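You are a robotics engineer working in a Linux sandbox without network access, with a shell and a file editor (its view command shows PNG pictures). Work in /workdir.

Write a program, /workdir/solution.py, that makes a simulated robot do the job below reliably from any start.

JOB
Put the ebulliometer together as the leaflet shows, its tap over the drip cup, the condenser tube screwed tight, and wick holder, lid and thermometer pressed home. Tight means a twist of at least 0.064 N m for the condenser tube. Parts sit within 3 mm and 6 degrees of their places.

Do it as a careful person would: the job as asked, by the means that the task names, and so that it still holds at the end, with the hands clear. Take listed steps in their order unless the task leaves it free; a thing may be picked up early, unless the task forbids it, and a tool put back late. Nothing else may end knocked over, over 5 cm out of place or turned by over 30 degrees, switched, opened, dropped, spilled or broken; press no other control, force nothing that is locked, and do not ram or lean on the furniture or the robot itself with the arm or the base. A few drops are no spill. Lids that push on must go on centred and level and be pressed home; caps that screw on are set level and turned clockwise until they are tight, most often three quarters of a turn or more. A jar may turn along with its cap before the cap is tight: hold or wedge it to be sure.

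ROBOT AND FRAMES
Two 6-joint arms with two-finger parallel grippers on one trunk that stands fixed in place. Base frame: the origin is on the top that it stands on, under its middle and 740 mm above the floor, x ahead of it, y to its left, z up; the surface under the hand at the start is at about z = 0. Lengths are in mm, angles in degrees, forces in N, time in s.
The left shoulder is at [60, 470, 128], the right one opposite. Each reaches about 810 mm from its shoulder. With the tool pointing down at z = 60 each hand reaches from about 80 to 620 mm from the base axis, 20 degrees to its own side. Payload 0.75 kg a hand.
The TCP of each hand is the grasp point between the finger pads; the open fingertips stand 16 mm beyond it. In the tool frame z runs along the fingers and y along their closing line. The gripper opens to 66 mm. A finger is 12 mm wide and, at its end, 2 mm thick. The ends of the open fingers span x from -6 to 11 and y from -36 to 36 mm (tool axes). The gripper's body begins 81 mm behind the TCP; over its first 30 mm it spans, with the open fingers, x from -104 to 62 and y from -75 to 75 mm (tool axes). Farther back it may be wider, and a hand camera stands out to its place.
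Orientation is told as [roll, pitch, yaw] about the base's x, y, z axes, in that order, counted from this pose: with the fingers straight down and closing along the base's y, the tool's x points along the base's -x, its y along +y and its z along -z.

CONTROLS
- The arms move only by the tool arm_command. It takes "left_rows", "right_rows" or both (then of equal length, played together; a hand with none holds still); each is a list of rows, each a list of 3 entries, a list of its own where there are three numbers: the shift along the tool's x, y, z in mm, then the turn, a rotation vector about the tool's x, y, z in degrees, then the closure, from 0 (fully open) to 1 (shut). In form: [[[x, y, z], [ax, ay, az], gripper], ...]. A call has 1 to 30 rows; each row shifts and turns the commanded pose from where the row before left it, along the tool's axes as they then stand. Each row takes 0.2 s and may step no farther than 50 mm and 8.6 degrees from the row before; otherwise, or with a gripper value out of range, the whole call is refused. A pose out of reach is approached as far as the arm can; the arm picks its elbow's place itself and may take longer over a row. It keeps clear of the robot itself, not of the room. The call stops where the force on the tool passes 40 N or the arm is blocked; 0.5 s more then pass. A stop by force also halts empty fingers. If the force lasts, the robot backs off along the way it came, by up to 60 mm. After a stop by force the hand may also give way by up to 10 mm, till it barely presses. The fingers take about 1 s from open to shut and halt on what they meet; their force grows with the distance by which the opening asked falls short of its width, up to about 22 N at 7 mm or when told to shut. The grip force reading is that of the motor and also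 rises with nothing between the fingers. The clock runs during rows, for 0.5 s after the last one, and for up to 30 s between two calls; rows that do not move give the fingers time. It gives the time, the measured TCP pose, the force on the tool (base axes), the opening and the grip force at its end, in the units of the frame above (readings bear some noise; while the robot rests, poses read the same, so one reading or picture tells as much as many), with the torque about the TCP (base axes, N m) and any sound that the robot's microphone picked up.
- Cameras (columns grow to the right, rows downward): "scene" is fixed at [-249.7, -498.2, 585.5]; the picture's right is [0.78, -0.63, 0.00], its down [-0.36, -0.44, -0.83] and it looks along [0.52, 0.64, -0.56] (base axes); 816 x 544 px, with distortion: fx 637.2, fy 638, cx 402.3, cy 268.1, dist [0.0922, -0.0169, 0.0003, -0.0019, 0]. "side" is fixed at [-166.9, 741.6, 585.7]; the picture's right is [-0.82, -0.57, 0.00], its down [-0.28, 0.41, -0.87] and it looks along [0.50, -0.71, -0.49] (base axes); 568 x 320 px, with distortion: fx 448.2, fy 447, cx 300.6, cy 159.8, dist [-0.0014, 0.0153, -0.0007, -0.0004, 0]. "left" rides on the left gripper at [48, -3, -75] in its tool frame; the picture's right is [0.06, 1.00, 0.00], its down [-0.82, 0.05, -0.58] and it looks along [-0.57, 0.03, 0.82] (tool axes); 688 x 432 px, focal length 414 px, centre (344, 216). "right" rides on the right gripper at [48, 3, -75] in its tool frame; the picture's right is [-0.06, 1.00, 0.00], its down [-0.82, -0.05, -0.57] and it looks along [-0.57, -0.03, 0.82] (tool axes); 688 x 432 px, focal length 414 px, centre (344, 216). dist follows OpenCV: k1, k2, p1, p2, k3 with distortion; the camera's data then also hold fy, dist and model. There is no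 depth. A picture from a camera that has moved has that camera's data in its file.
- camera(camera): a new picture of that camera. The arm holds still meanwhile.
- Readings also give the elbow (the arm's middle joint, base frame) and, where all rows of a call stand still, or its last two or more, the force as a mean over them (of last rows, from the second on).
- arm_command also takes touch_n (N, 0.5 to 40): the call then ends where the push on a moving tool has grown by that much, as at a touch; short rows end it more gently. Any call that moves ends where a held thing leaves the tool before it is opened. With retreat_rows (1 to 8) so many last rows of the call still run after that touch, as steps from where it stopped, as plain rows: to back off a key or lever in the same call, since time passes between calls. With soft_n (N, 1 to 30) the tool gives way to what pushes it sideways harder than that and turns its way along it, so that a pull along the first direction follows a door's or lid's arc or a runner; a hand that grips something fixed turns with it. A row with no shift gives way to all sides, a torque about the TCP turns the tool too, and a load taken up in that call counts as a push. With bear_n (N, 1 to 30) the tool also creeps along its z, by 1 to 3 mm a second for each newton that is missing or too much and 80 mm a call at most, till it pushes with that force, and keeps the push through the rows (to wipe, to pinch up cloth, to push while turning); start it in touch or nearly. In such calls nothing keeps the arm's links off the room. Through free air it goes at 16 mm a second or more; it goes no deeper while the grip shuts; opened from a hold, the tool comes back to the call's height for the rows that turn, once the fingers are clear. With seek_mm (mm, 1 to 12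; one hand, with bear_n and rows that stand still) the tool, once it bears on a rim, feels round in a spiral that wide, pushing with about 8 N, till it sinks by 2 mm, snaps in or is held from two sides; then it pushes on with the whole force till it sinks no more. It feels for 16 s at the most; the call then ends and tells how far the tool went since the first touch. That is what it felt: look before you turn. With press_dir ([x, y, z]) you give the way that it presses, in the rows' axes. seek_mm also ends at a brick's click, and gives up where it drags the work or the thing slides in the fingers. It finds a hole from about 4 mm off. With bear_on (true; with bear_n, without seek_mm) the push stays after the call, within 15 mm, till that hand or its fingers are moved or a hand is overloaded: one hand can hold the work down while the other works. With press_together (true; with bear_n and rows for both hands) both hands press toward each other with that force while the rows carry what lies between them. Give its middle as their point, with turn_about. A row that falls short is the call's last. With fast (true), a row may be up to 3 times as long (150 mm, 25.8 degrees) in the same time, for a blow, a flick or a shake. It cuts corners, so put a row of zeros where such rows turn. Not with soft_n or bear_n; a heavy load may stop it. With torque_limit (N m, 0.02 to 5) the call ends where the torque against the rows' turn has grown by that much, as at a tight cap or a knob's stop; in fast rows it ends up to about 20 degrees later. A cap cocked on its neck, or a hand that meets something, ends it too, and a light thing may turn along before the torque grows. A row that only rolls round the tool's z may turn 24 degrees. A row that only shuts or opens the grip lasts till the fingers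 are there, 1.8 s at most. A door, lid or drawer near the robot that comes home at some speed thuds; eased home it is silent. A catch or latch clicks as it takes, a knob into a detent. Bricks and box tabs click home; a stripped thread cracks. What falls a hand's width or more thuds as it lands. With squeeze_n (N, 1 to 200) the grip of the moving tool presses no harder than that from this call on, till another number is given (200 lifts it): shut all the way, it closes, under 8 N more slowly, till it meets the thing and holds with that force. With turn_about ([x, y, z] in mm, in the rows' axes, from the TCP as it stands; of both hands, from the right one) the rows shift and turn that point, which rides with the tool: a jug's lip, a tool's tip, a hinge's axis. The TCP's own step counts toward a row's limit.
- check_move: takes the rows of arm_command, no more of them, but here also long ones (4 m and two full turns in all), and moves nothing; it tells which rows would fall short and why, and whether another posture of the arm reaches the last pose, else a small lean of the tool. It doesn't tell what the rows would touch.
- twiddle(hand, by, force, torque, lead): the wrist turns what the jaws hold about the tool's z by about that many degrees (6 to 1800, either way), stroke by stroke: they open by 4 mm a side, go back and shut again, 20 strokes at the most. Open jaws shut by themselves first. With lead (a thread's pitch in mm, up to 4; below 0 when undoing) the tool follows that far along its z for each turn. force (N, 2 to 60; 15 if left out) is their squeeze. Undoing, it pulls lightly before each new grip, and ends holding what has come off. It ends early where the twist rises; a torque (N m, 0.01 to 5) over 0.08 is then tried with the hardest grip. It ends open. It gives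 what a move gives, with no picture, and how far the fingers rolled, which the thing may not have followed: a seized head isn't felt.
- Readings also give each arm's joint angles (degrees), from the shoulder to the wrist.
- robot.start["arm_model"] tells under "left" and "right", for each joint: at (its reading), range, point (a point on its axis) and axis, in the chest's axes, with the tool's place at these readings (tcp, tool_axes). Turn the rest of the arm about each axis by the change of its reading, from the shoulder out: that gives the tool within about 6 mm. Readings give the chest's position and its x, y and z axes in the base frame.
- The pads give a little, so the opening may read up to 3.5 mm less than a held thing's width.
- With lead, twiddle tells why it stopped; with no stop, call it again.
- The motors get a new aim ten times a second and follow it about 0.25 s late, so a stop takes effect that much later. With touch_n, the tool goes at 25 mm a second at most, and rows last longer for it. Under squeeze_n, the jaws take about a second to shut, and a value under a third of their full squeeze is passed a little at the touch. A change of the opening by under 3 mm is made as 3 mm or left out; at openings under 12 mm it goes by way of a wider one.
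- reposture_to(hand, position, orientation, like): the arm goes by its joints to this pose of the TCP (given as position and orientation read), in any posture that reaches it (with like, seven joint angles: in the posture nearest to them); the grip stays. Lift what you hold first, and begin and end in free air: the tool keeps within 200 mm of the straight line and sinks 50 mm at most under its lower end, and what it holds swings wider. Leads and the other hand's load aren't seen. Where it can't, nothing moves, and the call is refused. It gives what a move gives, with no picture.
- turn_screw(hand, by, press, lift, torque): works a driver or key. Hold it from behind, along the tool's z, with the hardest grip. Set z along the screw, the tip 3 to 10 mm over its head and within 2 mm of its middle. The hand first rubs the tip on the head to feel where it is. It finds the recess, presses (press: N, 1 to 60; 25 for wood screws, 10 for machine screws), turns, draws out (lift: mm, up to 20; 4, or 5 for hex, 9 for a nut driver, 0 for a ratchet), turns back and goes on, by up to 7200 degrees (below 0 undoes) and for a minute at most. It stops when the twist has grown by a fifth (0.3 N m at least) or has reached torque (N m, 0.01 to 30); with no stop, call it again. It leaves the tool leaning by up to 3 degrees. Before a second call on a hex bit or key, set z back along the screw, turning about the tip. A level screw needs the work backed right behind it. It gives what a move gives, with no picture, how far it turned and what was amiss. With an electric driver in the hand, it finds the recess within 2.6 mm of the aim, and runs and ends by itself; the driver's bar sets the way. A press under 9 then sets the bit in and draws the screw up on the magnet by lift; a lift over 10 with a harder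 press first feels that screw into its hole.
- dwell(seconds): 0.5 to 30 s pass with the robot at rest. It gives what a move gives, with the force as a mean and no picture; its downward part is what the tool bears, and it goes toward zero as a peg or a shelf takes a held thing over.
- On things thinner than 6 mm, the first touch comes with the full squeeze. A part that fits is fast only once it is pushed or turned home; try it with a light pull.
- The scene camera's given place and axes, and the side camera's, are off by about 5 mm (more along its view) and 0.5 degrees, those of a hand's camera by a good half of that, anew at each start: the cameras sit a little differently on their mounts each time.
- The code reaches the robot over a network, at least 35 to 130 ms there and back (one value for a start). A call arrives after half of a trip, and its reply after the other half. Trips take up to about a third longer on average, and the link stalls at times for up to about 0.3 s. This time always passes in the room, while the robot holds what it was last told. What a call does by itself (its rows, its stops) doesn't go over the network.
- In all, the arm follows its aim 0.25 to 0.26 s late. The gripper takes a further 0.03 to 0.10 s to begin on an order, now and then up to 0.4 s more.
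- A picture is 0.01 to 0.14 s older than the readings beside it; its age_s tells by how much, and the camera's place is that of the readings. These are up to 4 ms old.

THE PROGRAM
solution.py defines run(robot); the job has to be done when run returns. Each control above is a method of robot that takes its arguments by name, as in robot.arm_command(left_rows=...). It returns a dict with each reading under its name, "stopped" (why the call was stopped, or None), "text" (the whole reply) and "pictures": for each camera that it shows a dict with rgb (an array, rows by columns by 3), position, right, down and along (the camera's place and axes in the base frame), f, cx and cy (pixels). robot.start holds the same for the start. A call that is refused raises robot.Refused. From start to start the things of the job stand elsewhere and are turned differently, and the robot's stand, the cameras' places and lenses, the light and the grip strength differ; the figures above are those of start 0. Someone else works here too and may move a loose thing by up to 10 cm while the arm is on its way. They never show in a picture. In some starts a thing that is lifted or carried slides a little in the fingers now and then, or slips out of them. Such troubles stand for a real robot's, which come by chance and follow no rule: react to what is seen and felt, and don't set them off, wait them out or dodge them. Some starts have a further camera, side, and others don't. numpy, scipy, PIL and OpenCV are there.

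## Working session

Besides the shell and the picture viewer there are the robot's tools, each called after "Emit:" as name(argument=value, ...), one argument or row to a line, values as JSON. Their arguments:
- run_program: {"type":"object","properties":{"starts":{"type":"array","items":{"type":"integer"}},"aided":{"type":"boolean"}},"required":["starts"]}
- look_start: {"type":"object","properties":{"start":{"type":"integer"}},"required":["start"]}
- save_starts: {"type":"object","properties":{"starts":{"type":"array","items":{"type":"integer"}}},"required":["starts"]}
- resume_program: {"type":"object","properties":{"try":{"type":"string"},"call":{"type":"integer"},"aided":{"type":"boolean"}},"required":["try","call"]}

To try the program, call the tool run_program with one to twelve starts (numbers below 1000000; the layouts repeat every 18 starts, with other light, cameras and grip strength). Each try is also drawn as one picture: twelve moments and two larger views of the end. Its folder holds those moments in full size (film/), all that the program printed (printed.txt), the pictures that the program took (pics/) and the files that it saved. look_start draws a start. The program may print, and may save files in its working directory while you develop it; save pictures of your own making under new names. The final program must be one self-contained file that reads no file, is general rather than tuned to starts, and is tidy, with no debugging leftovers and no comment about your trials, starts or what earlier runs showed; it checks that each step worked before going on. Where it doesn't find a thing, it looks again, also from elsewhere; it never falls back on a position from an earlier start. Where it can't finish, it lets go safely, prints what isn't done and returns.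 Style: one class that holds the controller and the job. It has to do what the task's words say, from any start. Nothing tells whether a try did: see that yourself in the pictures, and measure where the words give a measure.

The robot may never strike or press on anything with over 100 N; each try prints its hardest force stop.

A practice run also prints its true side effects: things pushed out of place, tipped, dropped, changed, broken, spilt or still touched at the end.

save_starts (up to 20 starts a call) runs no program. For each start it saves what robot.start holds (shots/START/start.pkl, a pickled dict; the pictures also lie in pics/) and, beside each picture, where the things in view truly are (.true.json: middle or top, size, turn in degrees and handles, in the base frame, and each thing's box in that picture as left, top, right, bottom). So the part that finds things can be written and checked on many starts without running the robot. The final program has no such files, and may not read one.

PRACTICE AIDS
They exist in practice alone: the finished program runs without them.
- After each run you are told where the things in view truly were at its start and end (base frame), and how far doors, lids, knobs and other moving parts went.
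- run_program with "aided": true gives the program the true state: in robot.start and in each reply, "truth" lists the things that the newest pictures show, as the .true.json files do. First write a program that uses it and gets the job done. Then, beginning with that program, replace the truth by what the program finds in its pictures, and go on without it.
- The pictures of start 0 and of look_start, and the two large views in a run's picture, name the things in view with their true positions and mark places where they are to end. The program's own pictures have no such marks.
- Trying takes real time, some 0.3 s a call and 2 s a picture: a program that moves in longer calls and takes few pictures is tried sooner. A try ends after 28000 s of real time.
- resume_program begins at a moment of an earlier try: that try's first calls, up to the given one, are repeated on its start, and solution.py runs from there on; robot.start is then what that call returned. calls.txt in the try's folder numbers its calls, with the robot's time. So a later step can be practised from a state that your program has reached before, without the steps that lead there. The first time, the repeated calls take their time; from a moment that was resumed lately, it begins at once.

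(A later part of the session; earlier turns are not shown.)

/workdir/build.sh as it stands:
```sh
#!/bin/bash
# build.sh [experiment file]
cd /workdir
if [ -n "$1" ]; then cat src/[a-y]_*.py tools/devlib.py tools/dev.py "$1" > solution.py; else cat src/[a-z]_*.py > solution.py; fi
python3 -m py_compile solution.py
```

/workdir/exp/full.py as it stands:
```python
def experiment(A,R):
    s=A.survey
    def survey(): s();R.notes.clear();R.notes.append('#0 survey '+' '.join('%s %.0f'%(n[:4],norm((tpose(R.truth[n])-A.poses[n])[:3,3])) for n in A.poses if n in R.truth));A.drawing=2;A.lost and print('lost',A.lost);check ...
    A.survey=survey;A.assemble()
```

```bash
cd /workdir && sed -n 271,500p src/f_skills.py; cat tools/dev.py tools/devlib.py
```

```text
            self.loosen(name, 1)
            self.jostle(0.7)
            self.look(other)
            self.note("fed", name)
            if rule.press and self.misfit(name)[2] < rule.entry - 2.5:
                self.press(name)
                self.loosen(name, 1)
                self.look(other)
                self.note("pressed", name)
            if self.snapped or self.misfit(name)[2] < (1 if rule.press else rule.rest + 2.5):
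                return
            self.bear(name, [0])
            self.glide(hand, shift(z=rule.entry + 11 - self.misfit(name)[2]) @ self.tool(hand), pace=8)
            self.check_grip(name)
            self.loosen(name, 1.5)
            self.jostle()
        raise RuntimeError(f"the {name} does not go in")

    def is_seated(self, name, rest=0.0):
        """Whether a part is seen in its seat; one that was heard to snap in need only be near it."""
        misfit = self.misfit(name) / (2.5 if self.snapped else 1)
        return norm(misfit[:2]) < 3.2 and abs(misfit[2] - rest) < 2 and norm(misfit[3:5]) < radians(5) and abs(misfit[5]) < radians(9)

    def fit_part(self, name):
        self.subject, self.snapped = name, False
        self.prepare()
        if name not in self.holder:
            plan = self.plan_fitting(name, self.where(name))
            if plan.price > 20:
                price, spot, first = self.plan_stopover(name)
                if price < plan.price:
                    self.take(name, first)
                    self.put_down(name, spot @ first.turn)
                    plan = self.plan_fitting(name, self.where(name))
            if plan.price == np.inf:
                raise RuntimeError(f"no hand can take the {name} to its seat")
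            self.turn = plan.turn
            self.take(name, plan)
        other = OTHER[self.holder[name]]
        self.insert(name, self.turn)
        self.release(name)
        self.jostle()
        self.look(other)
        seen = self.inspect(other, name, 0.8, least=0)
        self.note("released", name)
        if not seen:
            self.lost.add(name)
        if not seen or not self.is_seated(name, STEPS[name].rest):
            raise RuntimeError(f"the {name} is not in its seat")
        self.built.append(name)

    # ------------------------------------------------------------ screwing

    def plan_hold(self, name, holds, gap):
        """The hand that best takes hold of a fitted part, and which of these grips it uses."""
        best = SimpleNamespace(price=np.inf)
        for hand in SIDE:
            prices, ways = self.access(hand, self.where(name) @ holds, gap)
            index = prices.argmin()
            if prices[index] < best.price:
                best = SimpleNamespace(price=prices[index], hand=hand, grip=holds[index], way=ways[index], gap=gap)
        if best.price == np.inf:
            raise RuntimeError(f"no hand reaches the {name}")
        return best

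    def roll(self, hand, angle, rows, sink=0.0, **options):
        """Turns the wrist clockwise by so many degrees. Gives the twist that it then bears."""
        self.send(hand, [[[0, 0, sink / rows], [0, 0, angle / rows], self.closure[hand]]] * rows, **options)
        return -np.dot(self.reading[hand + "_ft_torque"], self.tool(hand)[:3, 2])

    def wrist(self, hand):
        return SIDE[hand] * self.reading[hand + "_joint angles"][-1]

    def wind(self, hand, angle):
        """Turns the open fingers round the collar to this angle of the wrist."""
        self.set_gap(hand, COLLAR_GAP)
        self.roll(hand, angle - self.wrist(hand), int(abs(angle - self.wrist(hand)) / 23) + 1)

    def track_boiler(self, hand):
        """Sees where the turning has taken tube, boiler and chimney."""
        self.unsettle(self.stack("tube"), spread(0.3, 1, 0.7, 0))
        self.unsettle(self.stack("boiler"), spread(0.6, 0.1, 0.2, 4))
        self.unsettle(self.stack("chimney"), spread(0.6, 0.1, 0.2, 2))
        self.look(hand)

    def tighten(self, hand):
        """Turns the collar, stroke by stroke, till it bears the twist. Ends with the collar in the fingers."""
        idle = 0.04
        for _ in range(8):
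            self.wind(hand, -135)
            self.track_boiler(OTHER[hand])
            collar = self.where("tube") @ COLLAR
            self.settle(hand, pose(collar[:3, 3], self.tool(hand)[:3, :3]), 12 * Z, 1.2, 1.5, 3)
            self.set_gap(hand, 0, squeeze_n=200)
            twisting = self.roll(hand, 270, 30, 0.75 * PITCH, torque_limit=0.12)
            self.note("stroke", "tube", (twisting, self.wrist(hand)))
            if not self.reading["stopped"] and twisting < idle + 0.07:
                idle = (idle + twisting) / 2
                continue
            for _ in range(8):
                if twisting > idle + TIGHT:
                    return True
                twisting = self.roll(hand, 3, 1)
                self.note("snug", "tube", (twisting, self.wrist(hand)))
        return False

    def boiler_offset(self):
        """How far the boiler stands off the middle of the foot's ring, and its tap off the line to the cup."""
        offset = inv(self.where("foot")) @ self.where("boiler")
        return offset[:2, 3], np.arctan2(offset[1, 0], offset[0, 0])

    def align(self, hand, yaws):
        """With the boiler or its tube in the fingers, turns it to each yaw in turn till it is in line; lets go."""
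        self.track_boiler(OTHER[hand])
        for name in self.stack("boiler"):
            self.hand_over(name, hand)
        for yaw in yaws:
            aside, turn = self.boiler_offset()
            self.note("back", "boiler", (*aside, np.degrees(turn)))
            if yaw == 0 and abs(turn) < radians(1.5) and norm(aside) < 1.2:
                break
            centred = pose(-0.7 * self.where("foot")[:3, :2] @ aside) @ self.where("boiler")
            self.glide(hand, self.tool_for("boiler", centred @ spin(2, np.clip(yaw - turn, -0.35, 0.35))))
            self.track_boiler(OTHER[hand])
        for name in self.stack("boiler"):
            self.hand_over(name, None)
        self.set_gap(hand, min(OPEN, self.gap(hand) + 14))
        self.back_off(hand)
        self.track_boiler(OTHER[hand])

    def screw_tube(self):
        """Screws the tube tight, then turns back the boiler and, by way of its tap, the chimney."""
        self.subject = "tube"
        self.prepare()
        plan = self.plan_hold("tube", COLLAR @ pointing(HEADINGS, 0), COLLAR_GAP)
        self.note("plan", "tube", plan)
        self.reach("tube", plan)
        self.look_at(OTHER[plan.hand], "tube", [])
        tight = self.tighten(plan.hand)
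        self.roll(plan.hand, -3, 1)
        self.align(plan.hand, (SLOT_PLAY, 0, 0, 0))
        self.inspect(OTHER[plan.hand], "tube", 0.8)
        for name in ("chimney", "boiler", "tube"):
            self.note("screwed", name, (*self.boiler_offset()[0], np.degrees(self.boiler_offset()[1])))
        if not tight or not self.is_seated("tube"):
            raise RuntimeError("the tube is not screwed home")

    def aim_tap(self):
        """Sees whether the tap is still over the cup, and turns the boiler by its body if it is not."""
        self.subject = "boiler"
        plan = self.plan_hold("boiler", grips(STEPS["boiler"].tips, LEANS[:, None], HEADINGS).reshape(-1, 4, 4), OPEN)
        watcher = OTHER[plan.hand]
        self.park(plan.hand)
        self.jostle()
        self.inspect(watcher, "boiler", 0.5, least=2)
        self.note("tap", "boiler", (*self.boiler_offset()[0], np.degrees(self.boiler_offset()[1])))
        if abs(self.boiler_offset()[1]) > YAW_LIMIT:
            self.reach("boiler", plan)
            self.look_at(watcher, "boiler", [])
            self.set_gap(plan.hand, 0, squeeze_n=200)
            self.align(plan.hand, (0, 0, 0, 0))
            self.note("tap", "boiler", (*self.boiler_offset()[0], np.degrees(self.boiler_offset()[1])))
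        if abs(self.boiler_offset()[1]) > YAW_LIMIT:
            raise RuntimeError("the tap is not over the middle of the cup")

    # ------------------------------------------------------------ the whole job

    def free_hands(self):
        """Opens the hands that hold no loose part, as after a mishap."""
        for name in list(self.holder):
            if name in self.built or not self.holds(name):
                self.hand_over(name, None)
                if name not in self.built:
                    self.lost.add(name)
        for hand in SIDE:
            if hand not in self.holder.values() and self.gap(hand) < OPEN - 2:
                self.set_gap(hand, min(OPEN, self.gap(hand) + 15))
                self.back_off(hand)

    def prepare(self):
        """Makes a clean start for a step: sets down what is still held and finds what has gone astray."""
        for name, hand in list(self.holder.items()):
            if name in RACKED:
                self.park(hand)
            else:
                self.put_down(name, self.origin[name])
        for name in SEARCH_ORDER:
            if name in self.lost and name not in self.holder:
                self.relocate(name)

    def attempt(self, action, *arguments):
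        for _ in range(5):
            try:
                self.free_hands()
                action(*arguments)
                return True
            except (RuntimeError, self.robot.Refused) as trouble:
                print(f"Trying again: {trouble}.")
                self.note("TROUBLE", "", trouble)
        return False

    def withdraw(self):
        """Puts back what is still held and takes the hands away."""
        for name in list(self.holder):
            self.attempt(self.put_down, name, self.origin[name])
        for hand in SIDE:
            self.attempt(self.park, hand)

    def assemble(self):
        self.survey()
        to_do = [(f"fitting the {name}", self.fit_part, name) for name in STEPS]
        to_do.insert(list(STEPS).index("tube") + 1, ("screwing the tube tight", self.screw_tube))
        to_do.append(("setting the tap over the cup", self.aim_tap))
        while to_do and self.attempt(*to_do[0][1:]):
            to_do.pop(0)
            self.note("CHECKPOINT", "")
        self.withdraw()
        print("Not done: " + ", ".join(entry[0] for entry in to_do) + "." if to_do else "The ebulliometer is assembled.")

    def note(self, *words):
        pass


# ======== development harness
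import pickle as _pk, time as _time, traceback as _tb, sys as _sys, os as _os
np.set_printoptions(precision=1,suppress=True,linewidth=200)
class Logged:
    def __init__(s,robot): s.r=robot;s.start=robot.start;s.Refused=robot.Refused;s.log=[('start',{},robot.start)];s.truth={};s.note(robot.start);s.base=0;s.notes=[]
    def note(s,r):
        for t in r.get('truth') or []:
            if t['name'] in TN: s.truth[TN[t['name']]]=t
    def __getattr__(s,k):
        def call(**a):
            r=getattr(s.r,k)(**a);s.note(r);c=dict(r)
            if c.get('pictures'): c['pictures']={h:{**p,'rgb':cv2.imencode('.png',p['rgb'])[1]} for h,p in c['pictures'].items()}
            s.log.append((k,a,c))
            if r.get('stopped') or r.get('heard'): s.notes.append('#%d STOP %s HEARD %s'%(s.n(),r.get('stopped'),r.get('heard')))
            return r
        return call
    def n(s): return s.base+len(s.log)-1
    def save(s): _pk.dump(s.log,open('log.pkl','wb'));open('notes.txt','w').write('\n'.join(s.notes)+'\n')
def state_of(A):
    return _pk.dumps({k:v for k,v in vars(A).items() if k not in('robot','reading') and not callable(v)})
def checkpoint(A,label):
    R=A.robot;open('state_%d.pkl'%R.n(),'wb').write(state_of(A));R.notes.append('#%d CHECKPOINT %s'%(R.n(),label))
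def resume(A,path):
    vars(A).update(_pk.load(open('/workdir/runs/'+path,'rb')));A.robot.base=int(path.split('_')[-1][:-4])
def true_misfit(R,n):
    b=STEPS[n].base
    if n not in R.truth or b not in R.truth: return ''
    o=inv(tpose(R.truth[b])@STEPS[n].seat)@tpose(R.truth[n]);d=(tpose(R.truth[n])-tpose(R.truth[b])@STEPS[n].seat)[:3,3]
    return 'T%s tilt %s yaw %.0f'%(d,R.truth[n]['tilt'],np.degrees(np.arctan2(o[1,0],o[0,0])))
def note(A,what,n,x=None):
    if what=='CHECKPOINT': return checkpoint(A,str(A.built))
    R=A.robot;h=A.holder.get(n);s='#%d %.0fs %s %s '%(R.n(),_time.time()-R.t0,what,n)
    if what=='plan': s+='%s lean %.0f price %.1f way %s'%(x.hand,np.degrees(np.arctan2(x.grip[2,0],-x.grip[2,2])),x.price,x.way) if x.price<np.inf else 'NONE'
    elif n in STEPS and n in A.poses and STEPS[n].base in A.poses:
        m=A.misfit(n);s+='w%s a%s sd %.2f '%(A.seat(n)[:3,:3]@m[:3],np.degrees(m[3:]),A.doubt(A.misfit_slopes(n)))
        if what in('feed','bear'): s+='x %.1f '%x
        else: s+=true_misfit(R,n)+(' '+(x if isinstance(x,str) else str(np.round(x,2).tolist())) if x is not None else '')
        if h: s+=' F%s gap %.1f'%(np.array(A.reading.get(h+'_mean force') or A.reading[h+'_contact_force']),A.gap(h))
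    else: s+=str(x)
    R.notes.append(s);open('notes.txt','w').write('\n'.join(R.notes)+'\n')
Assembler.note=note
_obs=Assembler.observe_all
def observe_all(A,v):
    f=_obs(A,v);R=A.robot
    if isinstance(R,Logged):
        R.notes.append('#%d   view %s '%(R.n(),v.hand[0])+' '.join('%s %.2f/%d'%(n[:4],x.support,x.count) for n,x in f.items() if x))
        if getattr(A,'drawing',0):
            R.records.append((len(R.log)-1,v.hand,v.joints,v.gaps,{h:e.copy() for h,e in A.error.items()},dict(A.poses),dict(A.holder),{n:x.support for n,x in f.items() if x}))
    return f
Assembler.observe_all=observe_all
def run(robot):
    R=Logged(robot);A=Assembler(R);R.t0=_time.time();R.records=[]
    try: experiment(A,R)
    except Exception: _tb.print_exc(file=_sys.stdout)
    finally:
        R.save();_pk.dump(R.records,open('records.pkl','wb'))
TN={'ebulliometer foot':'foot','spirit lamp':'lamp','slotted chimney':'chimney','copper boiler':'boiler','cooling jacket':'jacket','drip cup':'cup','wick holder':'wick','condenser tube':'tube','jacket lid':'lid','thermometer':'thermometer','thermometer holder':'rack','ebulliometer leaflet':'leaflet'}
def tpose(t):
    n=TN[t['name']];return pose([*t['centre'][:2],t['foot_top_z'][0]])@spin(2,radians(t['yaw']))@shift(y={'boiler':17,'foot':20}.get(n,0))
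def draw(A,v,sc=1.5,flip=True):
    rgb=(v.colour@inv(OPPONENT.T)).clip(0,255);im=(255*(rgb[...,::-1]/255.)**.75).astype(np.uint8)
    im[~v.free,0]=np.maximum(im[~v.free,0],110);im=cv2.resize(im,None,fx=sc,fy=sc,interpolation=cv2.INTER_CUBIC);cam=A.frames(v.hand,v.joints[v.hand])[3]
    for n in A.poses:
        M=inv(cam)@A.where(n,v.joints);P,D=A.visible_edges(v,n,M)
        for q in project(v,placed(M,P)): cv2.circle(im,tuple(np.rint(((q+.5)*sc-.5)*8).astype(int)),7,(255,0,255),-1,cv2.LINE_AA,3)
    return np.ascontiguousarray(im[::-1,::-1]) if flip else im
def sheet(ims,cols=2,out='/workdir/view/a.png'):
    ims=list(ims);ims+=[0*ims[0]]*(-len(ims)%cols);cv2.imwrite(out,np.vstack([np.hstack(ims[i:i+cols]) for i in range(0,len(ims),cols)]))
```

```bash
cd /workdir && ./build.sh exp/full.py && wc -l solution.py && cat tools/final.py
```

```text
1730 solution.py
# final.py run... : last true pose of each part against its seat on its base / against the foot
import sys,pickle,glob
exec(open('tools/core.py').read())
for d in sorted(sum((glob.glob('runs/%03d_*'%int(a)) for a in sys.argv[1:]),[]),key=lambda s:(s[:9],int(s.split('start')[1]))):
    L=pickle.load(open(d+'/log.pkl','rb'));T={};T0={}
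    for k,x,r in L:
        for t in r.get('truth') or []:
            if t['name'] in TN: T[TN[t['name']]]=t;T0.setdefault(TN[t['name']],t)
    N={'foot':tpose(T['foot'])};out=[]
    for n,s in STEPS.items():
        N[n]=N[s.base]@s.seat;a=(tpose(T[n])-tpose(T[s.base])@s.seat)[:3,3];b=(tpose(T[n])-N[n])[:3,3]
        out.append('%s %.1f/%.1f'%(n[:2],norm(a),norm(b))+(' t%d'%T[n]['tilt'] if T[n]['tilt']>1 else '')+('' if SHAPES[n].round else ' y%d'%((T[n]['yaw']-T['foot']['yaw']+180)%360-180)))
    print(d[5:].replace('start',''),' '.join(out),'rack %.0f'%norm(np.subtract(T['rack']['centre'],T0['rack']['centre'])))
```

Emit:
run_program(
  starts=[51,52,53,54,55,56,57,58,59,60,61,62],
  aided=true,
)

```text
start 51: the program ran to its end; ended at 939 s after 610 calls; force stops 0; side effects: none; picture: runs/021_start51/film.png
truly, at the start (base frame, mm): ebulliometer foot middle [358.0, -147.0, 13.0], turned 0.0 degrees; spirit lamp middle [157.0, 59.0, 17.0], turned -128.0 degrees; slotted chimney middle [228.0, 247.0, 38.0], turned -159.0 degrees; copper boiler middle [436.0, 9.0, 47.0], turned -153.0 degrees; cooling jacket middle [233.0, -517.0, 31.0], turned 46.0 degrees; drip cup middle [375.0, 132.0, 19.0], turned 62.0 degrees; wick holder middle [451.0, -293.0, 38.0], turned -104.0 degrees; condenser tube middle [435.0, -356.0, 74.0], turned -104.0 degrees; jacket lid middle [166.0, -289.0, 7.0], turned 10.0 degrees; thermometer middle [419.0, -419.0, 105.0], turned -104.0 degrees; thermometer holder middle [435.0, -356.0, 17.0], turned -104.0 degrees
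truly, at the end (base frame, mm): ebulliometer foot middle [358.0, -147.0, 13.0], turned 0.0 degrees; spirit lamp middle [358.0, -126.0, 32.0], turned -97.0 degrees; slotted chimney middle [360.0, -126.0, 53.0], turned 0.0 degrees; copper boiler middle [359.0, -144.0, 119.0], turned 0.0 degrees; cooling jacket middle [347.0, -127.0, 204.0], turned -166.0 degrees; drip cup middle [359.0, -190.0, 34.0], turned 20.0 degrees; wick holder middle [358.0, -126.0, 53.0], turned -74.0 degrees; condenser tube middle [346.0, -127.0, 199.0], turned -59.0 degrees; jacket lid middle [347.0, -127.0, 234.0], turned -122.0 degrees; thermometer middle [379.0, -127.0, 236.0], turned 43.0 degrees; thermometer holder middle [433.0, -358.0, 17.0], turned -104.0 degrees
Trying again: the chimney is not where it was.
The ebulliometer is assembled.

start 52: the program ran to its end; ended at 1187 s after 704 calls; force stops 0; side effects: none; picture: runs/021_start52/film.png
truly, at the start (base frame, mm): ebulliometer foot middle [246.0, 17.0, 13.0], turned 140.0 degrees; spirit lamp middle [243.0, 333.0, 17.0], turned 70.0 degrees; slotted chimney middle [443.0, 21.0, 38.0], turned -106.0 degrees; copper boiler middle [425.0, 167.0, 47.0], turned 138.0 degrees; cooling jacket middle [222.0, -149.0, 31.0], turned 41.0 degrees; drip cup middle [232.0, 197.0, 19.0], turned 26.0 degrees; wick holder middle [344.0, -287.0, 38.0], turned -66.0 degrees; condenser tube middle [370.0, -346.0, 74.0], turned -66.0 degrees; jacket lid middle [365.0, -192.0, 7.0], turned -150.0 degrees; thermometer middle [396.0, -406.0, 105.0], turned -66.0 degrees; thermometer holder middle [370.0, -346.0, 17.0], turned -66.0 degrees; ebulliometer leaflet middle [608.0, 23.0, 133.0], turned -91.0 degrees
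truly, at the end (base frame, mm): ebulliometer foot middle [246.0, 17.0, 13.0], turned 140.0 degrees; spirit lamp middle [234.0, 2.0, 32.0], turned 103.0 degrees; slotted chimney middle [233.0, 1.0, 53.0], turned 140.0 degrees; copper boiler middle [245.0, 15.0, 119.0], turned 141.0 degrees; cooling jacket middle [245.0, -6.0, 204.0], turned -36.0 degrees; drip cup middle [273.0, 49.0, 34.0], turned 69.0 degrees; condenser tube middle [244.0, -6.0, 199.0], turned 97.0 degrees; jacket lid middle [245.0, -6.0, 234.0], turned -47.0 degrees; thermometer middle [219.0, 13.0, 236.0], turned 99.0 degrees; thermometer holder middle [369.0, -347.0, 17.0], turned -66.0 degrees
Trying again: the lamp is not where it was.
Trying again: the wick is not in its seat.
The ebulliometer is assembled.

start 53: the program ran to its end; ended at 871 s after 579 calls; force stops 0; side effects: none; picture: runs/021_start53/film.png
truly, at the start (base frame, mm): ebulliometer foot middle [345.0, 58.0, 13.0], turned -179.0 degrees; spirit lamp middle [516.0, 288.0, 17.0], turned 105.0 degrees; slotted chimney middle [19.0, 203.0, 38.0], turned 121.0 degrees; copper boiler middle [301.0, 392.0, 47.0], turned 104.0 degrees; cooling jacket middle [108.0, 155.0, 31.0], turned -140.0 degrees; drip cup middle [385.0, 210.0, 19.0], turned 15.0 degrees; wick holder middle [394.0, -73.0, 38.0], turned -101.0 degrees; condenser tube middle [382.0, -137.0, 74.0], turned -101.0 degrees; jacket lid middle [135.0, -144.0, 7.0], turned -117.0 degrees; thermometer middle [370.0, -200.0, 105.0], turned -101.0 degrees; thermometer holder middle [382.0, -137.0, 17.0], turned -101.0 degrees; ebulliometer leaflet middle [569.0, -10.0, 133.0], turned -95.0 degrees
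truly, at the end (base frame, mm): ebulliometer foot middle [345.0, 58.0, 13.0], turned -179.0 degrees; spirit lamp middle [345.0, 38.0, 32.0], turned 81.0 degrees; slotted chimney middle [346.0, 38.0, 53.0], turned 180.0 degrees; copper boiler middle [346.0, 56.0, 119.0], turned -179.0 degrees; cooling jacket middle [360.0, 39.0, 204.0], turned -85.0 degrees; drip cup middle [344.0, 100.0, 34.0], turned -105.0 degrees; wick holder middle [345.0, 38.0, 53.0], turned -45.0 degrees; condenser tube middle [360.0, 39.0, 199.0], turned 19.0 degrees; jacket lid middle [360.0, 39.0, 234.0], turned -93.0 degrees; thermometer middle [328.0, 38.0, 236.0], turned -87.0 degrees
The ebulliometer is assembled.

start 54: the program ran to its end; ended at 901 s after 569 calls; force stops 0; side effects: none; picture: runs/021_start54/film.png
truly, at the start (base frame, mm): ebulliometer foot middle [296.0, 75.0, 13.0], turned -175.0 degrees; spirit lamp middle [57.0, 181.0, 17.0], turned 129.0 degrees; slotted chimney middle [184.0, 220.0, 38.0], turned 87.0 degrees; copper boiler middle [430.0, 406.0, 47.0], turned 84.0 degrees; cooling jacket middle [424.0, -185.0, 31.0], turned 99.0 degrees; drip cup middle [170.0, 126.0, 19.0], turned -131.0 degrees; wick holder middle [297.0, -74.0, 38.0], turned -87.0 degrees; condenser tube middle [300.0, -139.0, 74.0], turned -87.0 degrees; jacket lid middle [150.0, -221.0, 7.0], turned -138.0 degrees; thermometer middle [304.0, -204.0, 105.0], turned -87.0 degrees; ebulliometer leaflet middle [518.0, 74.0, 133.0], turned -87.0 degrees; thermometer holder middle [300.0, -139.0, 17.0], turned -87.0 degrees
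truly, at the end (base frame, mm): ebulliometer foot middle [296.0, 75.0, 13.0], turned -175.0 degrees; spirit lamp middle [299.0, 56.0, 32.0], turned -58.0 degrees; slotted chimney middle [298.0, 55.0, 53.0], turned -175.0 degrees; copper boiler middle [297.0, 72.0, 119.0], turned -175.0 degrees; cooling jacket middle [311.0, 56.0, 204.0], turned 72.0 degrees; drip cup middle [292.0, 117.0, 34.0], turned -138.0 degrees; wick holder middle [299.0, 56.0, 53.0], turned -24.0 degrees; condenser tube middle [312.0, 56.0, 199.0], turned 21.0 degrees; jacket lid middle [311.0, 56.0, 234.0], turned -36.0 degrees; thermometer middle [280.0, 53.0, 236.0], turned 38.0 degrees
The ebulliometer is assembled.

start 55: the program ran to its end; ended at 877 s after 569 calls; force stops 0; side effects: none; picture: runs/021_start55/film.png
truly, at the start (base frame, mm): ebulliometer foot middle [266.0, -19.0, 13.0], turned -29.0 degrees; spirit lamp middle [238.0, 314.0, 17.0], turned -177.0 degrees; slotted chimney middle [199.0, 225.0, 38.0], turned 56.0 degrees; copper boiler middle [352.0, 179.0, 47.0], turned -91.0 degrees; cooling jacket middle [101.0, -90.0, 31.0], turned -5.0 degrees; drip cup middle [443.0, 99.0, 19.0], turned -134.0 degrees; wick holder middle [377.0, -225.0, 38.0], turned -85.0 degrees; condenser tube middle [383.0, -289.0, 74.0], turned -85.0 degrees; jacket lid middle [426.0, -133.0, 7.0], turned -74.0 degrees; thermometer middle [389.0, -354.0, 105.0], turned -85.0 degrees; thermometer holder middle [383.0, -289.0, 17.0], turned -85.0 degrees; ebulliometer leaflet middle [598.0, 13.0, 133.0], turned -94.0 degrees
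truly, at the end (base frame, mm): ebulliometer foot middle [266.0, -19.0, 13.0], turned -29.0 degrees; spirit lamp middle [277.0, -1.0, 32.0], turned -95.0 degrees; slotted chimney middle [277.0, -2.0, 53.0], turned -32.0 degrees; copper boiler middle [268.0, -17.0, 119.0], turned -29.0 degrees; cooling jacket middle [265.0, 5.0, 204.0], turned -45.0 degrees; drip cup middle [247.0, -57.0, 34.0], turned -158.0 degrees; wick holder middle [277.0, -1.0, 53.0], turned -43.0 degrees; condenser tube middle [264.0, 4.0, 199.0], turned 60.0 degrees; jacket lid middle [265.0, 5.0, 234.0], turned -102.0 degrees; thermometer middle [293.0, -11.0, 236.0], turned 2.0 degrees; thermometer holder middle [382.0, -290.0, 17.0], turned -84.0 degrees
The ebulliometer is assembled.

start 56: the program ran to its end; ended at 983 s after 638 calls; force stops 0; side effects: none; picture: runs/021_start56/film.png
truly, at the start (base frame, mm): ebulliometer foot middle [268.0, 20.0, 13.0], turned 107.0 degrees; spirit lamp middle [69.0, 301.0, 17.0], turned 177.0 degrees; slotted chimney middle [422.0, 172.0, 38.0], turned -158.0 degrees; copper boiler middle [287.0, 284.0, 47.0], turned 26.0 degrees; cooling jacket middle [360.0, -239.0, 31.0], turned 179.0 degrees; drip cup middle [54.0, 71.0, 19.0], turned -73.0 degrees; wick holder middle [269.0, -177.0, 38.0], turned -80.0 degrees; condenser tube middle [280.0, -241.0, 74.0], turned -80.0 degrees; jacket lid middle [59.0, -190.0, 7.0], turned -15.0 degrees; thermometer middle [292.0, -305.0, 105.0], turned -80.0 degrees; thermometer holder middle [280.0, -241.0, 17.0], turned -80.0 degrees; ebulliometer leaflet middle [584.0, -80.0, 133.0], turned -91.0 degrees
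truly, at the end (base frame, mm): ebulliometer foot middle [268.0, 19.0, 13.0], turned 107.0 degrees; spirit lamp middle [250.0, 12.0, 32.0], turned 3.0 degrees; slotted chimney middle [248.0, 14.0, 53.0], turned 107.0 degrees; copper boiler middle [264.0, 18.0, 119.0], turned 107.0 degrees; cooling jacket middle [252.0, 1.0, 204.0], turned -51.0 degrees; drip cup middle [310.0, 31.0, 34.0], turned -22.0 degrees; wick holder middle [250.0, 12.0, 53.0], turned -29.0 degrees; condenser tube middle [252.0, 1.0, 199.0], turned 77.0 degrees; jacket lid middle [252.0, 1.0, 234.0], turned -116.0 degrees; thermometer middle [243.0, 31.0, 236.0], turned 63.0 degrees; thermometer holder middle [280.0, -243.0, 17.0], turned -80.0 degrees
Trying again: the cup is not where it was.
The ebulliometer is assembled.

start 57: the program ran to its end; ended at 898 s after 589 calls; force stops 0; side effects: none; picture: runs/021_start57/film.png
truly, at the start (base frame, mm): ebulliometer foot middle [86.0, -221.0, 13.0], turned 31.0 degrees; spirit lamp middle [399.0, 134.0, 17.0], turned 35.0 degrees; slotted chimney middle [267.0, 260.0, 38.0], turned -65.0 degrees; copper boiler middle [284.0, 170.0, 47.0], turned 87.0 degrees; cooling jacket middle [398.0, -199.0, 31.0], turned 82.0 degrees; drip cup middle [39.0, 80.0, 19.0], turned 114.0 degrees; wick holder middle [289.0, -172.0, 38.0], turned -94.0 degrees; condenser tube middle [285.0, -237.0, 74.0], turned -94.0 degrees; jacket lid middle [199.0, -60.0, 7.0], turned 53.0 degrees; thermometer middle [281.0, -302.0, 105.0], turned -94.0 degrees; thermometer holder middle [285.0, -237.0, 17.0], turned -94.0 degrees
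truly, at the end (base frame, mm): ebulliometer foot middle [86.0, -221.0, 13.0], turned 31.0 degrees; spirit lamp middle [75.0, -202.0, 32.0], turned 9.0 degrees; slotted chimney middle [76.0, -202.0, 53.0], turned 29.0 degrees; copper boiler middle [84.0, -218.0, 119.0], turned 30.0 degrees; cooling jacket middle [65.0, -209.0, 204.0], turned -103.0 degrees; drip cup middle [107.0, -257.0, 34.0], turned -103.0 degrees; condenser tube middle [64.0, -210.0, 199.0], turned 105.0 degrees; jacket lid middle [65.0, -209.0, 234.0], turned 70.0 degrees; thermometer middle [92.0, -194.0, 236.0], turned -59.0 degrees; thermometer holder middle [285.0, -238.0, 17.0], turned -94.0 degrees
The ebulliometer is assembled.

start 58: the program ran to its end; ended at 1047 s after 686 calls; force stops 0; side effects: none; picture: runs/021_start58/film.png
truly, at the start (base frame, mm): ebulliometer foot middle [298.0, 221.0, 13.0], turned -21.0 degrees; spirit lamp middle [286.0, 70.0, 17.0], turned -8.0 degrees; slotted chimney middle [107.0, 147.0, 38.0], turned 40.0 degrees; copper boiler middle [305.0, 504.0, 47.0], turned 62.0 degrees; cooling jacket middle [48.0, 229.0, 31.0], turned -158.0 degrees; drip cup middle [323.0, 589.0, 19.0], turned -8.0 degrees; wick holder middle [305.0, -87.0, 38.0], turned -80.0 degrees; condenser tube middle [317.0, -151.0, 74.0], turned -80.0 degrees; jacket lid middle [494.0, -184.0, 7.0], turned -27.0 degrees; thermometer middle [328.0, -215.0, 105.0], turned -80.0 degrees; thermometer holder middle [317.0, -151.0, 17.0], turned -80.0 degrees; ebulliometer leaflet middle [532.0, 300.0, 133.0], turned -88.0 degrees
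truly, at the end (base frame, mm): ebulliometer foot middle [298.0, 221.0, 13.0], turned -21.0 degrees; spirit lamp middle [306.0, 238.0, 32.0], turned -31.0 degrees; slotted chimney middle [306.0, 240.0, 53.0], turned -24.0 degrees; copper boiler middle [300.0, 222.0, 119.0], turned -22.0 degrees; cooling jacket middle [295.0, 243.0, 204.0], turned 11.0 degrees; drip cup middle [284.0, 181.0, 34.0], turned 101.0 degrees; wick holder middle [306.0, 238.0, 53.0], turned -113.0 degrees; condenser tube middle [294.0, 243.0, 199.0], turned -126.0 degrees; jacket lid middle [295.0, 243.0, 234.0], turned 131.0 degrees; thermometer middle [324.0, 231.0, 236.0], turned -112.0 degrees; ebulliometer leaflet middle [532.0, 300.0, 133.0], turned -88.0 degrees
Trying again: the cup is not in its seat.
The ebulliometer is assembled.

start 59: the program ran to its end; ended at 866 s after 574 calls; force stops 0; side effects: none; picture: runs/021_start59/film.png
truly, at the start (base frame, mm): ebulliometer foot middle [200.0, 195.0, 13.0], turned -144.0 degrees; spirit lamp middle [162.0, -1.0, 17.0], turned -122.0 degrees; slotted chimney middle [382.0, 187.0, 38.0], turned -94.0 degrees; copper boiler middle [366.0, 303.0, 47.0], turned -90.0 degrees; cooling jacket middle [386.0, 44.0, 31.0], turned 161.0 degrees; drip cup middle [279.0, 340.0, 19.0], turned 14.0 degrees; wick holder middle [355.0, -49.0, 38.0], turned -108.0 degrees; condenser tube middle [335.0, -110.0, 74.0], turned -108.0 degrees; jacket lid middle [159.0, -236.0, 7.0], turned 103.0 degrees; thermometer middle [315.0, -172.0, 105.0], turned -108.0 degrees; thermometer holder middle [335.0, -110.0, 17.0], turned -108.0 degrees; ebulliometer leaflet middle [598.0, 204.0, 133.0], turned -92.0 degrees
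truly, at the end (base frame, mm): ebulliometer foot middle [201.0, 195.0, 13.0], turned -144.0 degrees; spirit lamp middle [212.0, 178.0, 32.0], turned 39.0 degrees; slotted chimney middle [212.0, 177.0, 53.0], turned -143.0 degrees; copper boiler middle [202.0, 192.0, 119.0], turned -144.0 degrees; cooling jacket middle [223.0, 185.0, 204.0], turned -138.0 degrees; drip cup middle [176.0, 227.0, 34.0], turned 7.0 degrees; wick holder middle [212.0, 178.0, 53.0], turned -156.0 degrees; condenser tube middle [223.0, 186.0, 199.0], turned -130.0 degrees; jacket lid middle [223.0, 185.0, 234.0], turned 84.0 degrees; thermometer middle [197.0, 167.0, 236.0], turned -158.0 degrees
The ebulliometer is assembled.

start 60: the program ran to its end; ended at 925 s after 578 calls; force stops 0; side effects: none; picture: runs/021_start60/film.png
truly, at the start (base frame, mm): ebulliometer foot middle [295.0, 37.0, 13.0], turned -137.0 degrees; spirit lamp middle [423.0, 199.0, 17.0], turned 101.0 degrees; slotted chimney middle [246.0, 241.0, 38.0], turned -15.0 degrees; copper boiler middle [255.0, 372.0, 47.0], turned 102.0 degrees; cooling jacket middle [81.0, -23.0, 31.0], turned -88.0 degrees; drip cup middle [136.0, 275.0, 19.0], turned -112.0 degrees; wick holder middle [280.0, -117.0, 38.0], turned -104.0 degrees; condenser tube middle [264.0, -180.0, 74.0], turned -104.0 degrees; jacket lid middle [461.0, -220.0, 7.0], turned 84.0 degrees; thermometer middle [248.0, -243.0, 105.0], turned -104.0 degrees; thermometer holder middle [264.0, -180.0, 17.0], turned -104.0 degrees; ebulliometer leaflet middle [619.0, 125.0, 133.0], turned -82.0 degrees
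truly, at the end (base frame, mm): ebulliometer foot middle [295.0, 37.0, 13.0], turned -137.0 degrees; slotted chimney middle [308.0, 23.0, 53.0], turned -138.0 degrees; copper boiler middle [296.0, 36.0, 119.0], turned -137.0 degrees; cooling jacket middle [318.0, 34.0, 204.0], turned -155.0 degrees; drip cup middle [266.0, 67.0, 34.0], turned -166.0 degrees; wick holder middle [308.0, 22.0, 53.0], turned 44.0 degrees; condenser tube middle [318.0, 33.0, 199.0], turned -47.0 degrees; jacket lid middle [318.0, 34.0, 234.0], turned 75.0 degrees; thermometer middle [294.0, 12.0, 236.0], turned 164.0 degrees
The ebulliometer is assembled.

start 61: the program ran to its end; ended at 896 s after 560 calls; force stops 0; side effects: none; picture: runs/021_start61/film.png
truly, at the start (base frame, mm): ebulliometer foot middle [291.0, -119.0, 13.0], turned 55.0 degrees; spirit lamp middle [258.0, 271.0, 17.0], turned 46.0 degrees; slotted chimney middle [111.0, 23.0, 38.0], turned 50.0 degrees; copper boiler middle [274.0, 51.0, 47.0], turned 5.0 degrees; cooling jacket middle [97.0, -179.0, 31.0], turned 28.0 degrees; drip cup middle [354.0, 120.0, 19.0], turned -27.0 degrees; wick holder middle [390.0, -298.0, 38.0], turned -86.0 degrees; condenser tube middle [394.0, -363.0, 74.0], turned -86.0 degrees; jacket lid middle [73.0, -106.0, 7.0], turned 126.0 degrees; thermometer middle [399.0, -428.0, 105.0], turned -86.0 degrees; thermometer holder middle [394.0, -363.0, 17.0], turned -86.0 degrees
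truly, at the end (base frame, mm): ebulliometer foot middle [291.0, -119.0, 13.0], turned 55.0 degrees; spirit lamp middle [274.0, -107.0, 32.0], turned -74.0 degrees; slotted chimney middle [275.0, -106.0, 53.0], turned 56.0 degrees; copper boiler middle [290.0, -116.0, 119.0], turned 57.0 degrees; cooling jacket middle [269.0, -117.0, 204.0], turned -104.0 degrees; drip cup middle [327.0, -144.0, 34.0], turned 30.0 degrees; condenser tube middle [268.0, -118.0, 199.0], turned 85.0 degrees; jacket lid middle [269.0, -117.0, 234.0], turned 3.0 degrees; thermometer middle [286.0, -91.0, 236.0], turned 70.0 degrees; thermometer holder middle [394.0, -363.0, 17.0], turned -86.0 degrees
The ebulliometer is assembled.

start 62: the program ran to its end; ended at 1112 s after 640 calls; force stops 0; side effects: none; picture: runs/021_start62/film.png
truly, at the start (base frame, mm): ebulliometer foot middle [208.0, -5.0, 13.0], turned -133.0 degrees; spirit lamp middle [394.0, 98.0, 17.0], turned 54.0 degrees; slotted chimney middle [83.0, 255.0, 38.0], turned -33.0 degrees; copper boiler middle [372.0, 250.0, 47.0], turned -84.0 degrees; cooling jacket middle [38.0, -261.0, 31.0], turned 50.0 degrees; drip cup middle [230.0, 344.0, 19.0], turned -46.0 degrees; wick holder middle [357.0, -116.0, 38.0], turned -71.0 degrees; condenser tube middle [379.0, -177.0, 74.0], turned -71.0 degrees; jacket lid middle [261.0, -240.0, 7.0], turned 69.0 degrees; thermometer middle [401.0, -238.0, 105.0], turned -71.0 degrees; ebulliometer leaflet middle [572.0, 0.0, 133.0], turned -83.0 degrees; thermometer holder middle [379.0, -177.0, 17.0], turned -71.0 degrees
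truly, at the end (base frame, mm): ebulliometer foot middle [208.0, -5.0, 13.0], turned -133.0 degrees; spirit lamp middle [222.0, -19.0, 32.0], turned 46.0 degrees; slotted chimney middle [222.0, -19.0, 53.0], turned -136.0 degrees; copper boiler middle [209.0, -8.0, 119.0], turned -135.0 degrees; cooling jacket middle [231.0, -10.0, 204.0], turned -74.0 degrees; drip cup middle [177.0, 23.0, 34.0], turned -146.0 degrees; wick holder middle [222.0, -19.0, 53.0], turned 78.0 degrees; condenser tube middle [230.0, -11.0, 199.0], turned 61.0 degrees; jacket lid middle [231.0, -10.0, 234.0], turned 176.0 degrees; thermometer middle [401.0, -240.0, 105.0], turned -70.0 degrees
Trying again: the lid is not where it was.
Trying again: the thermometer is not where it was.
Trying again: the thermometer is not where it was.
Trying again: the thermometer is not where it was.
Trying again: the thermometer is not where it was.
Trying again: the thermometer is not where it was.
Not done: fitting the thermometer, setting the tap over the cup.
```

```bash
cd /workdir && export OMP_NUM_THREADS=1 && python3 tools/final.py 21; cat tools/notes.py; grep -n "TROUBLE\|CHECKPOINT\|STOP\|refind" runs/021_start62/notes.txt | tail -30
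```

```text
021_51 la 1.0/1.0 cu 1.4/1.4 wi 0.0/1.0 ch 2.2/2.2 y0 bo 1.4/1.0 y0 tu 0.4/1.0 ja 1.0/2.0 li 0.3/2.0 th 1.1/2.0 rack 3
021_52 la 1.0/1.0 cu 0.3/0.3 wi 0.0/1.0 ch 0.7/0.7 y0 bo 1.5/1.2 y1 tu 0.7/1.2 ja 1.0/2.0 li 0.3/2.0 th 1.0/1.0 rack 1
021_53 la 0.5/0.5 cu 0.4/0.4 wi 0.0/0.5 ch 0.7/0.7 y-1 bo 1.1/1.4 y0 tu 0.8/1.8 ja 0.3/1.8 li 0.3/1.8 th 1.0/1.7 rack 0
021_54 la 1.6/1.6 cu 0.5/0.5 wi 0.0/1.6 ch 0.3/0.3 y0 bo 0.5/0.7 y0 tu 0.7/1.4 ja 1.0/0.4 li 0.3/0.5 th 0.7/1.3 rack 0
021_55 la 1.4/1.4 cu 1.9/1.9 wi 0.0/1.4 ch 1.4/1.4 y-3 bo 0.8/0.8 y0 tu 1.0/0.9 ja 1.4/0.7 li 0.3/0.8 th 0.5/0.8 rack 1
021_56 la 1.6/1.6 cu 1.9/1.9 wi 0.0/1.6 ch 1.2/1.2 y0 bo 1.0/1.1 y0 tu 0.7/0.8 ja 0.3/0.7 li 0.3/0.8 th 0.9/0.5 rack 2
021_57 la 2.0/2.0 cu 0.7/0.7 wi 0.0/2.0 ch 1.9/1.9 y-2 bo 1.4/0.6 y-1 tu 0.5/0.8 ja 1.4/1.6 li 0.3/1.6 th 0.5/0.3 rack 1
021_58 la 1.9/1.9 cu 1.3/1.3 wi 0.0/1.9 ch 0.9/0.9 y-3 bo 2.3/2.3 y-1 tu 0.6/1.7 ja 1.0/2.4 li 0.3/2.4 th 0.5/2.2 rack 1
021_59 la 1.2/1.2 cu 2.0/2.0 wi 0.0/1.2 ch 2.0/2.0 y1 bo 1.3/1.0 y0 tu 0.6/0.6 ja 1.0/1.5 li 0.3/1.5 th 0.6/0.8 rack 0
021_60 la 1.7/1.7 cu 0.9/0.9 wi 1.0/0.8 ch 0.9/0.9 y-1 bo 0.7/1.6 y0 tu 1.1/1.8 ja 1.0/2.8 li 0.3/2.8 th 1.5/2.7 rack 1
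021_61 la 0.9/0.9 cu 1.9/1.9 wi 0.0/0.9 ch 1.6/1.6 y1 bo 1.1/1.4 y2 tu 0.9/0.9 ja 1.4/2.2 li 0.3/2.2 th 0.5/1.1 rack 0
021_62 la 0.8/0.8 cu 0.8/0.8 wi 0.0/0.8 ch 0.7/0.7 y-3 bo 1.4/2.1 y-2 tu 0.5/2.4 ja 1.4/1.0 li 0.3/1.0 th 311.7/311.0 rack 2
import re,sys,glob
a=sys.argv[1].split(':');d=sorted(glob.glob('/workdir/runs/%03d_*'%int(a[0])+('start'+a[1] if len(a)>1 else '')))[0]
keep=sys.argv[2].split(',') if len(sys.argv)>2 else [];lo,hi=(int(x) for x in (sys.argv[3:5] or (0,9999)))
for l in open(d+'/notes.txt'):
    if not l.strip() or not lo<=int(l.split()[0][1:])<=hi: continue
    if ' view ' in l:
        w=[a+' '+b for a,b in re.findall(r'(\w+) (\d\.\d\d/\d+)',l) if a in keep or 'all' in keep]
        if w: print(' '.join(l.split()[:3]+w))
    elif 'nofeed' not in keep or not(' feed ' in l or ' bear ' in l): print(l.rstrip())
2:#52 CHECKPOINT survey
31:#99 CHECKPOINT ['foot', 'lamp']
59:#143 CHECKPOINT ['foot', 'lamp', 'cup']
85:#186 STOP None HEARD snap
98:#203 CHECKPOINT ['foot', 'lamp', 'cup', 'wick']
125:#245 CHECKPOINT ['foot', 'lamp', 'cup', 'wick', 'chimney']
154:#291 CHECKPOINT ['foot', 'lamp', 'cup', 'wick', 'chimney', 'boiler']
184:#341 CHECKPOINT ['foot', 'lamp', 'cup', 'wick', 'chimney', 'boiler', 'tube']
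198:#382 STOP stopped in row 3 (right hand): the torque grew by the amount asked; the commanded pose is now the measured one HEARD None
212:#396 CHECKPOINT ['foot', 'lamp', 'cup', 'wick', 'chimney', 'boiler', 'tube']
250:#452 CHECKPOINT ['foot', 'lamp', 'cup', 'wick', 'chimney', 'boiler', 'tube', 'jacket']
254:#461 928s TROUBLE  the lid is not where it was
255:#474 952s refind lid w[ -50.3 -278.8 -227.4] a[ 0.1 -0.4  0. ] sd 8.48 T[ -51.  -278.  -227.3] tilt 0 yaw 145 1.88
281:#516 STOP None HEARD snap
290:#527 CHECKPOINT ['foot', 'lamp', 'cup', 'wick', 'chimney', 'boiler', 'tube', 'jacket', 'lid']
293:#531 1039s TROUBLE  the thermometer is not where it was
294:#542 1064s refind thermometer w[ 193.5 -206.2 -130.6] a[0.1 0.  0. ] sd 2.45 T[ 193.4 -206.5 -130.6] tilt 0 yaw 65 0.75
295:#542 1070s refind thermometer w[ 193.5 -206.1 -130.5] a[0.1 0.  0. ] sd 2.45 T[ 193.4 -206.5 -130.6] tilt 0 yaw 65 0.75
296:#587 1167s refind thermometer w[ 193.7 -206.  -130.7] a[-0.   0.1  0. ] sd 2.42 T[ 193.4 -206.5 -130.6] tilt 0 yaw 65 1.9
299:#590 1181s TROUBLE  the thermometer is not where it was
300:#603 1207s refind thermometer w[ 193.5 -206.2 -130.6] a[-0. -0.  0.] sd 2.44 T[ 193.4 -206.5 -130.6] tilt 0 yaw 65 0.84
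303:#607 1216s TROUBLE  the thermometer is not where it was
304:#618 1239s refind thermometer w[ 193.6 -206.2 -130.1] a[0.1 0.1 0. ] sd 2.45 T[ 193.4 -206.5 -130.6] tilt 0 yaw 65 1.06
307:#622 1249s TROUBLE  the thermometer is not where it was
308:#634 1273s refind thermometer w[ 193.6 -206.1 -130.1] a[0.  0.1 0. ] sd 2.45 T[ 193.4 -206.5 -130.6] tilt 0 yaw 65 0.95
311:#638 1282s TROUBLE  the thermometer is not where it was
```

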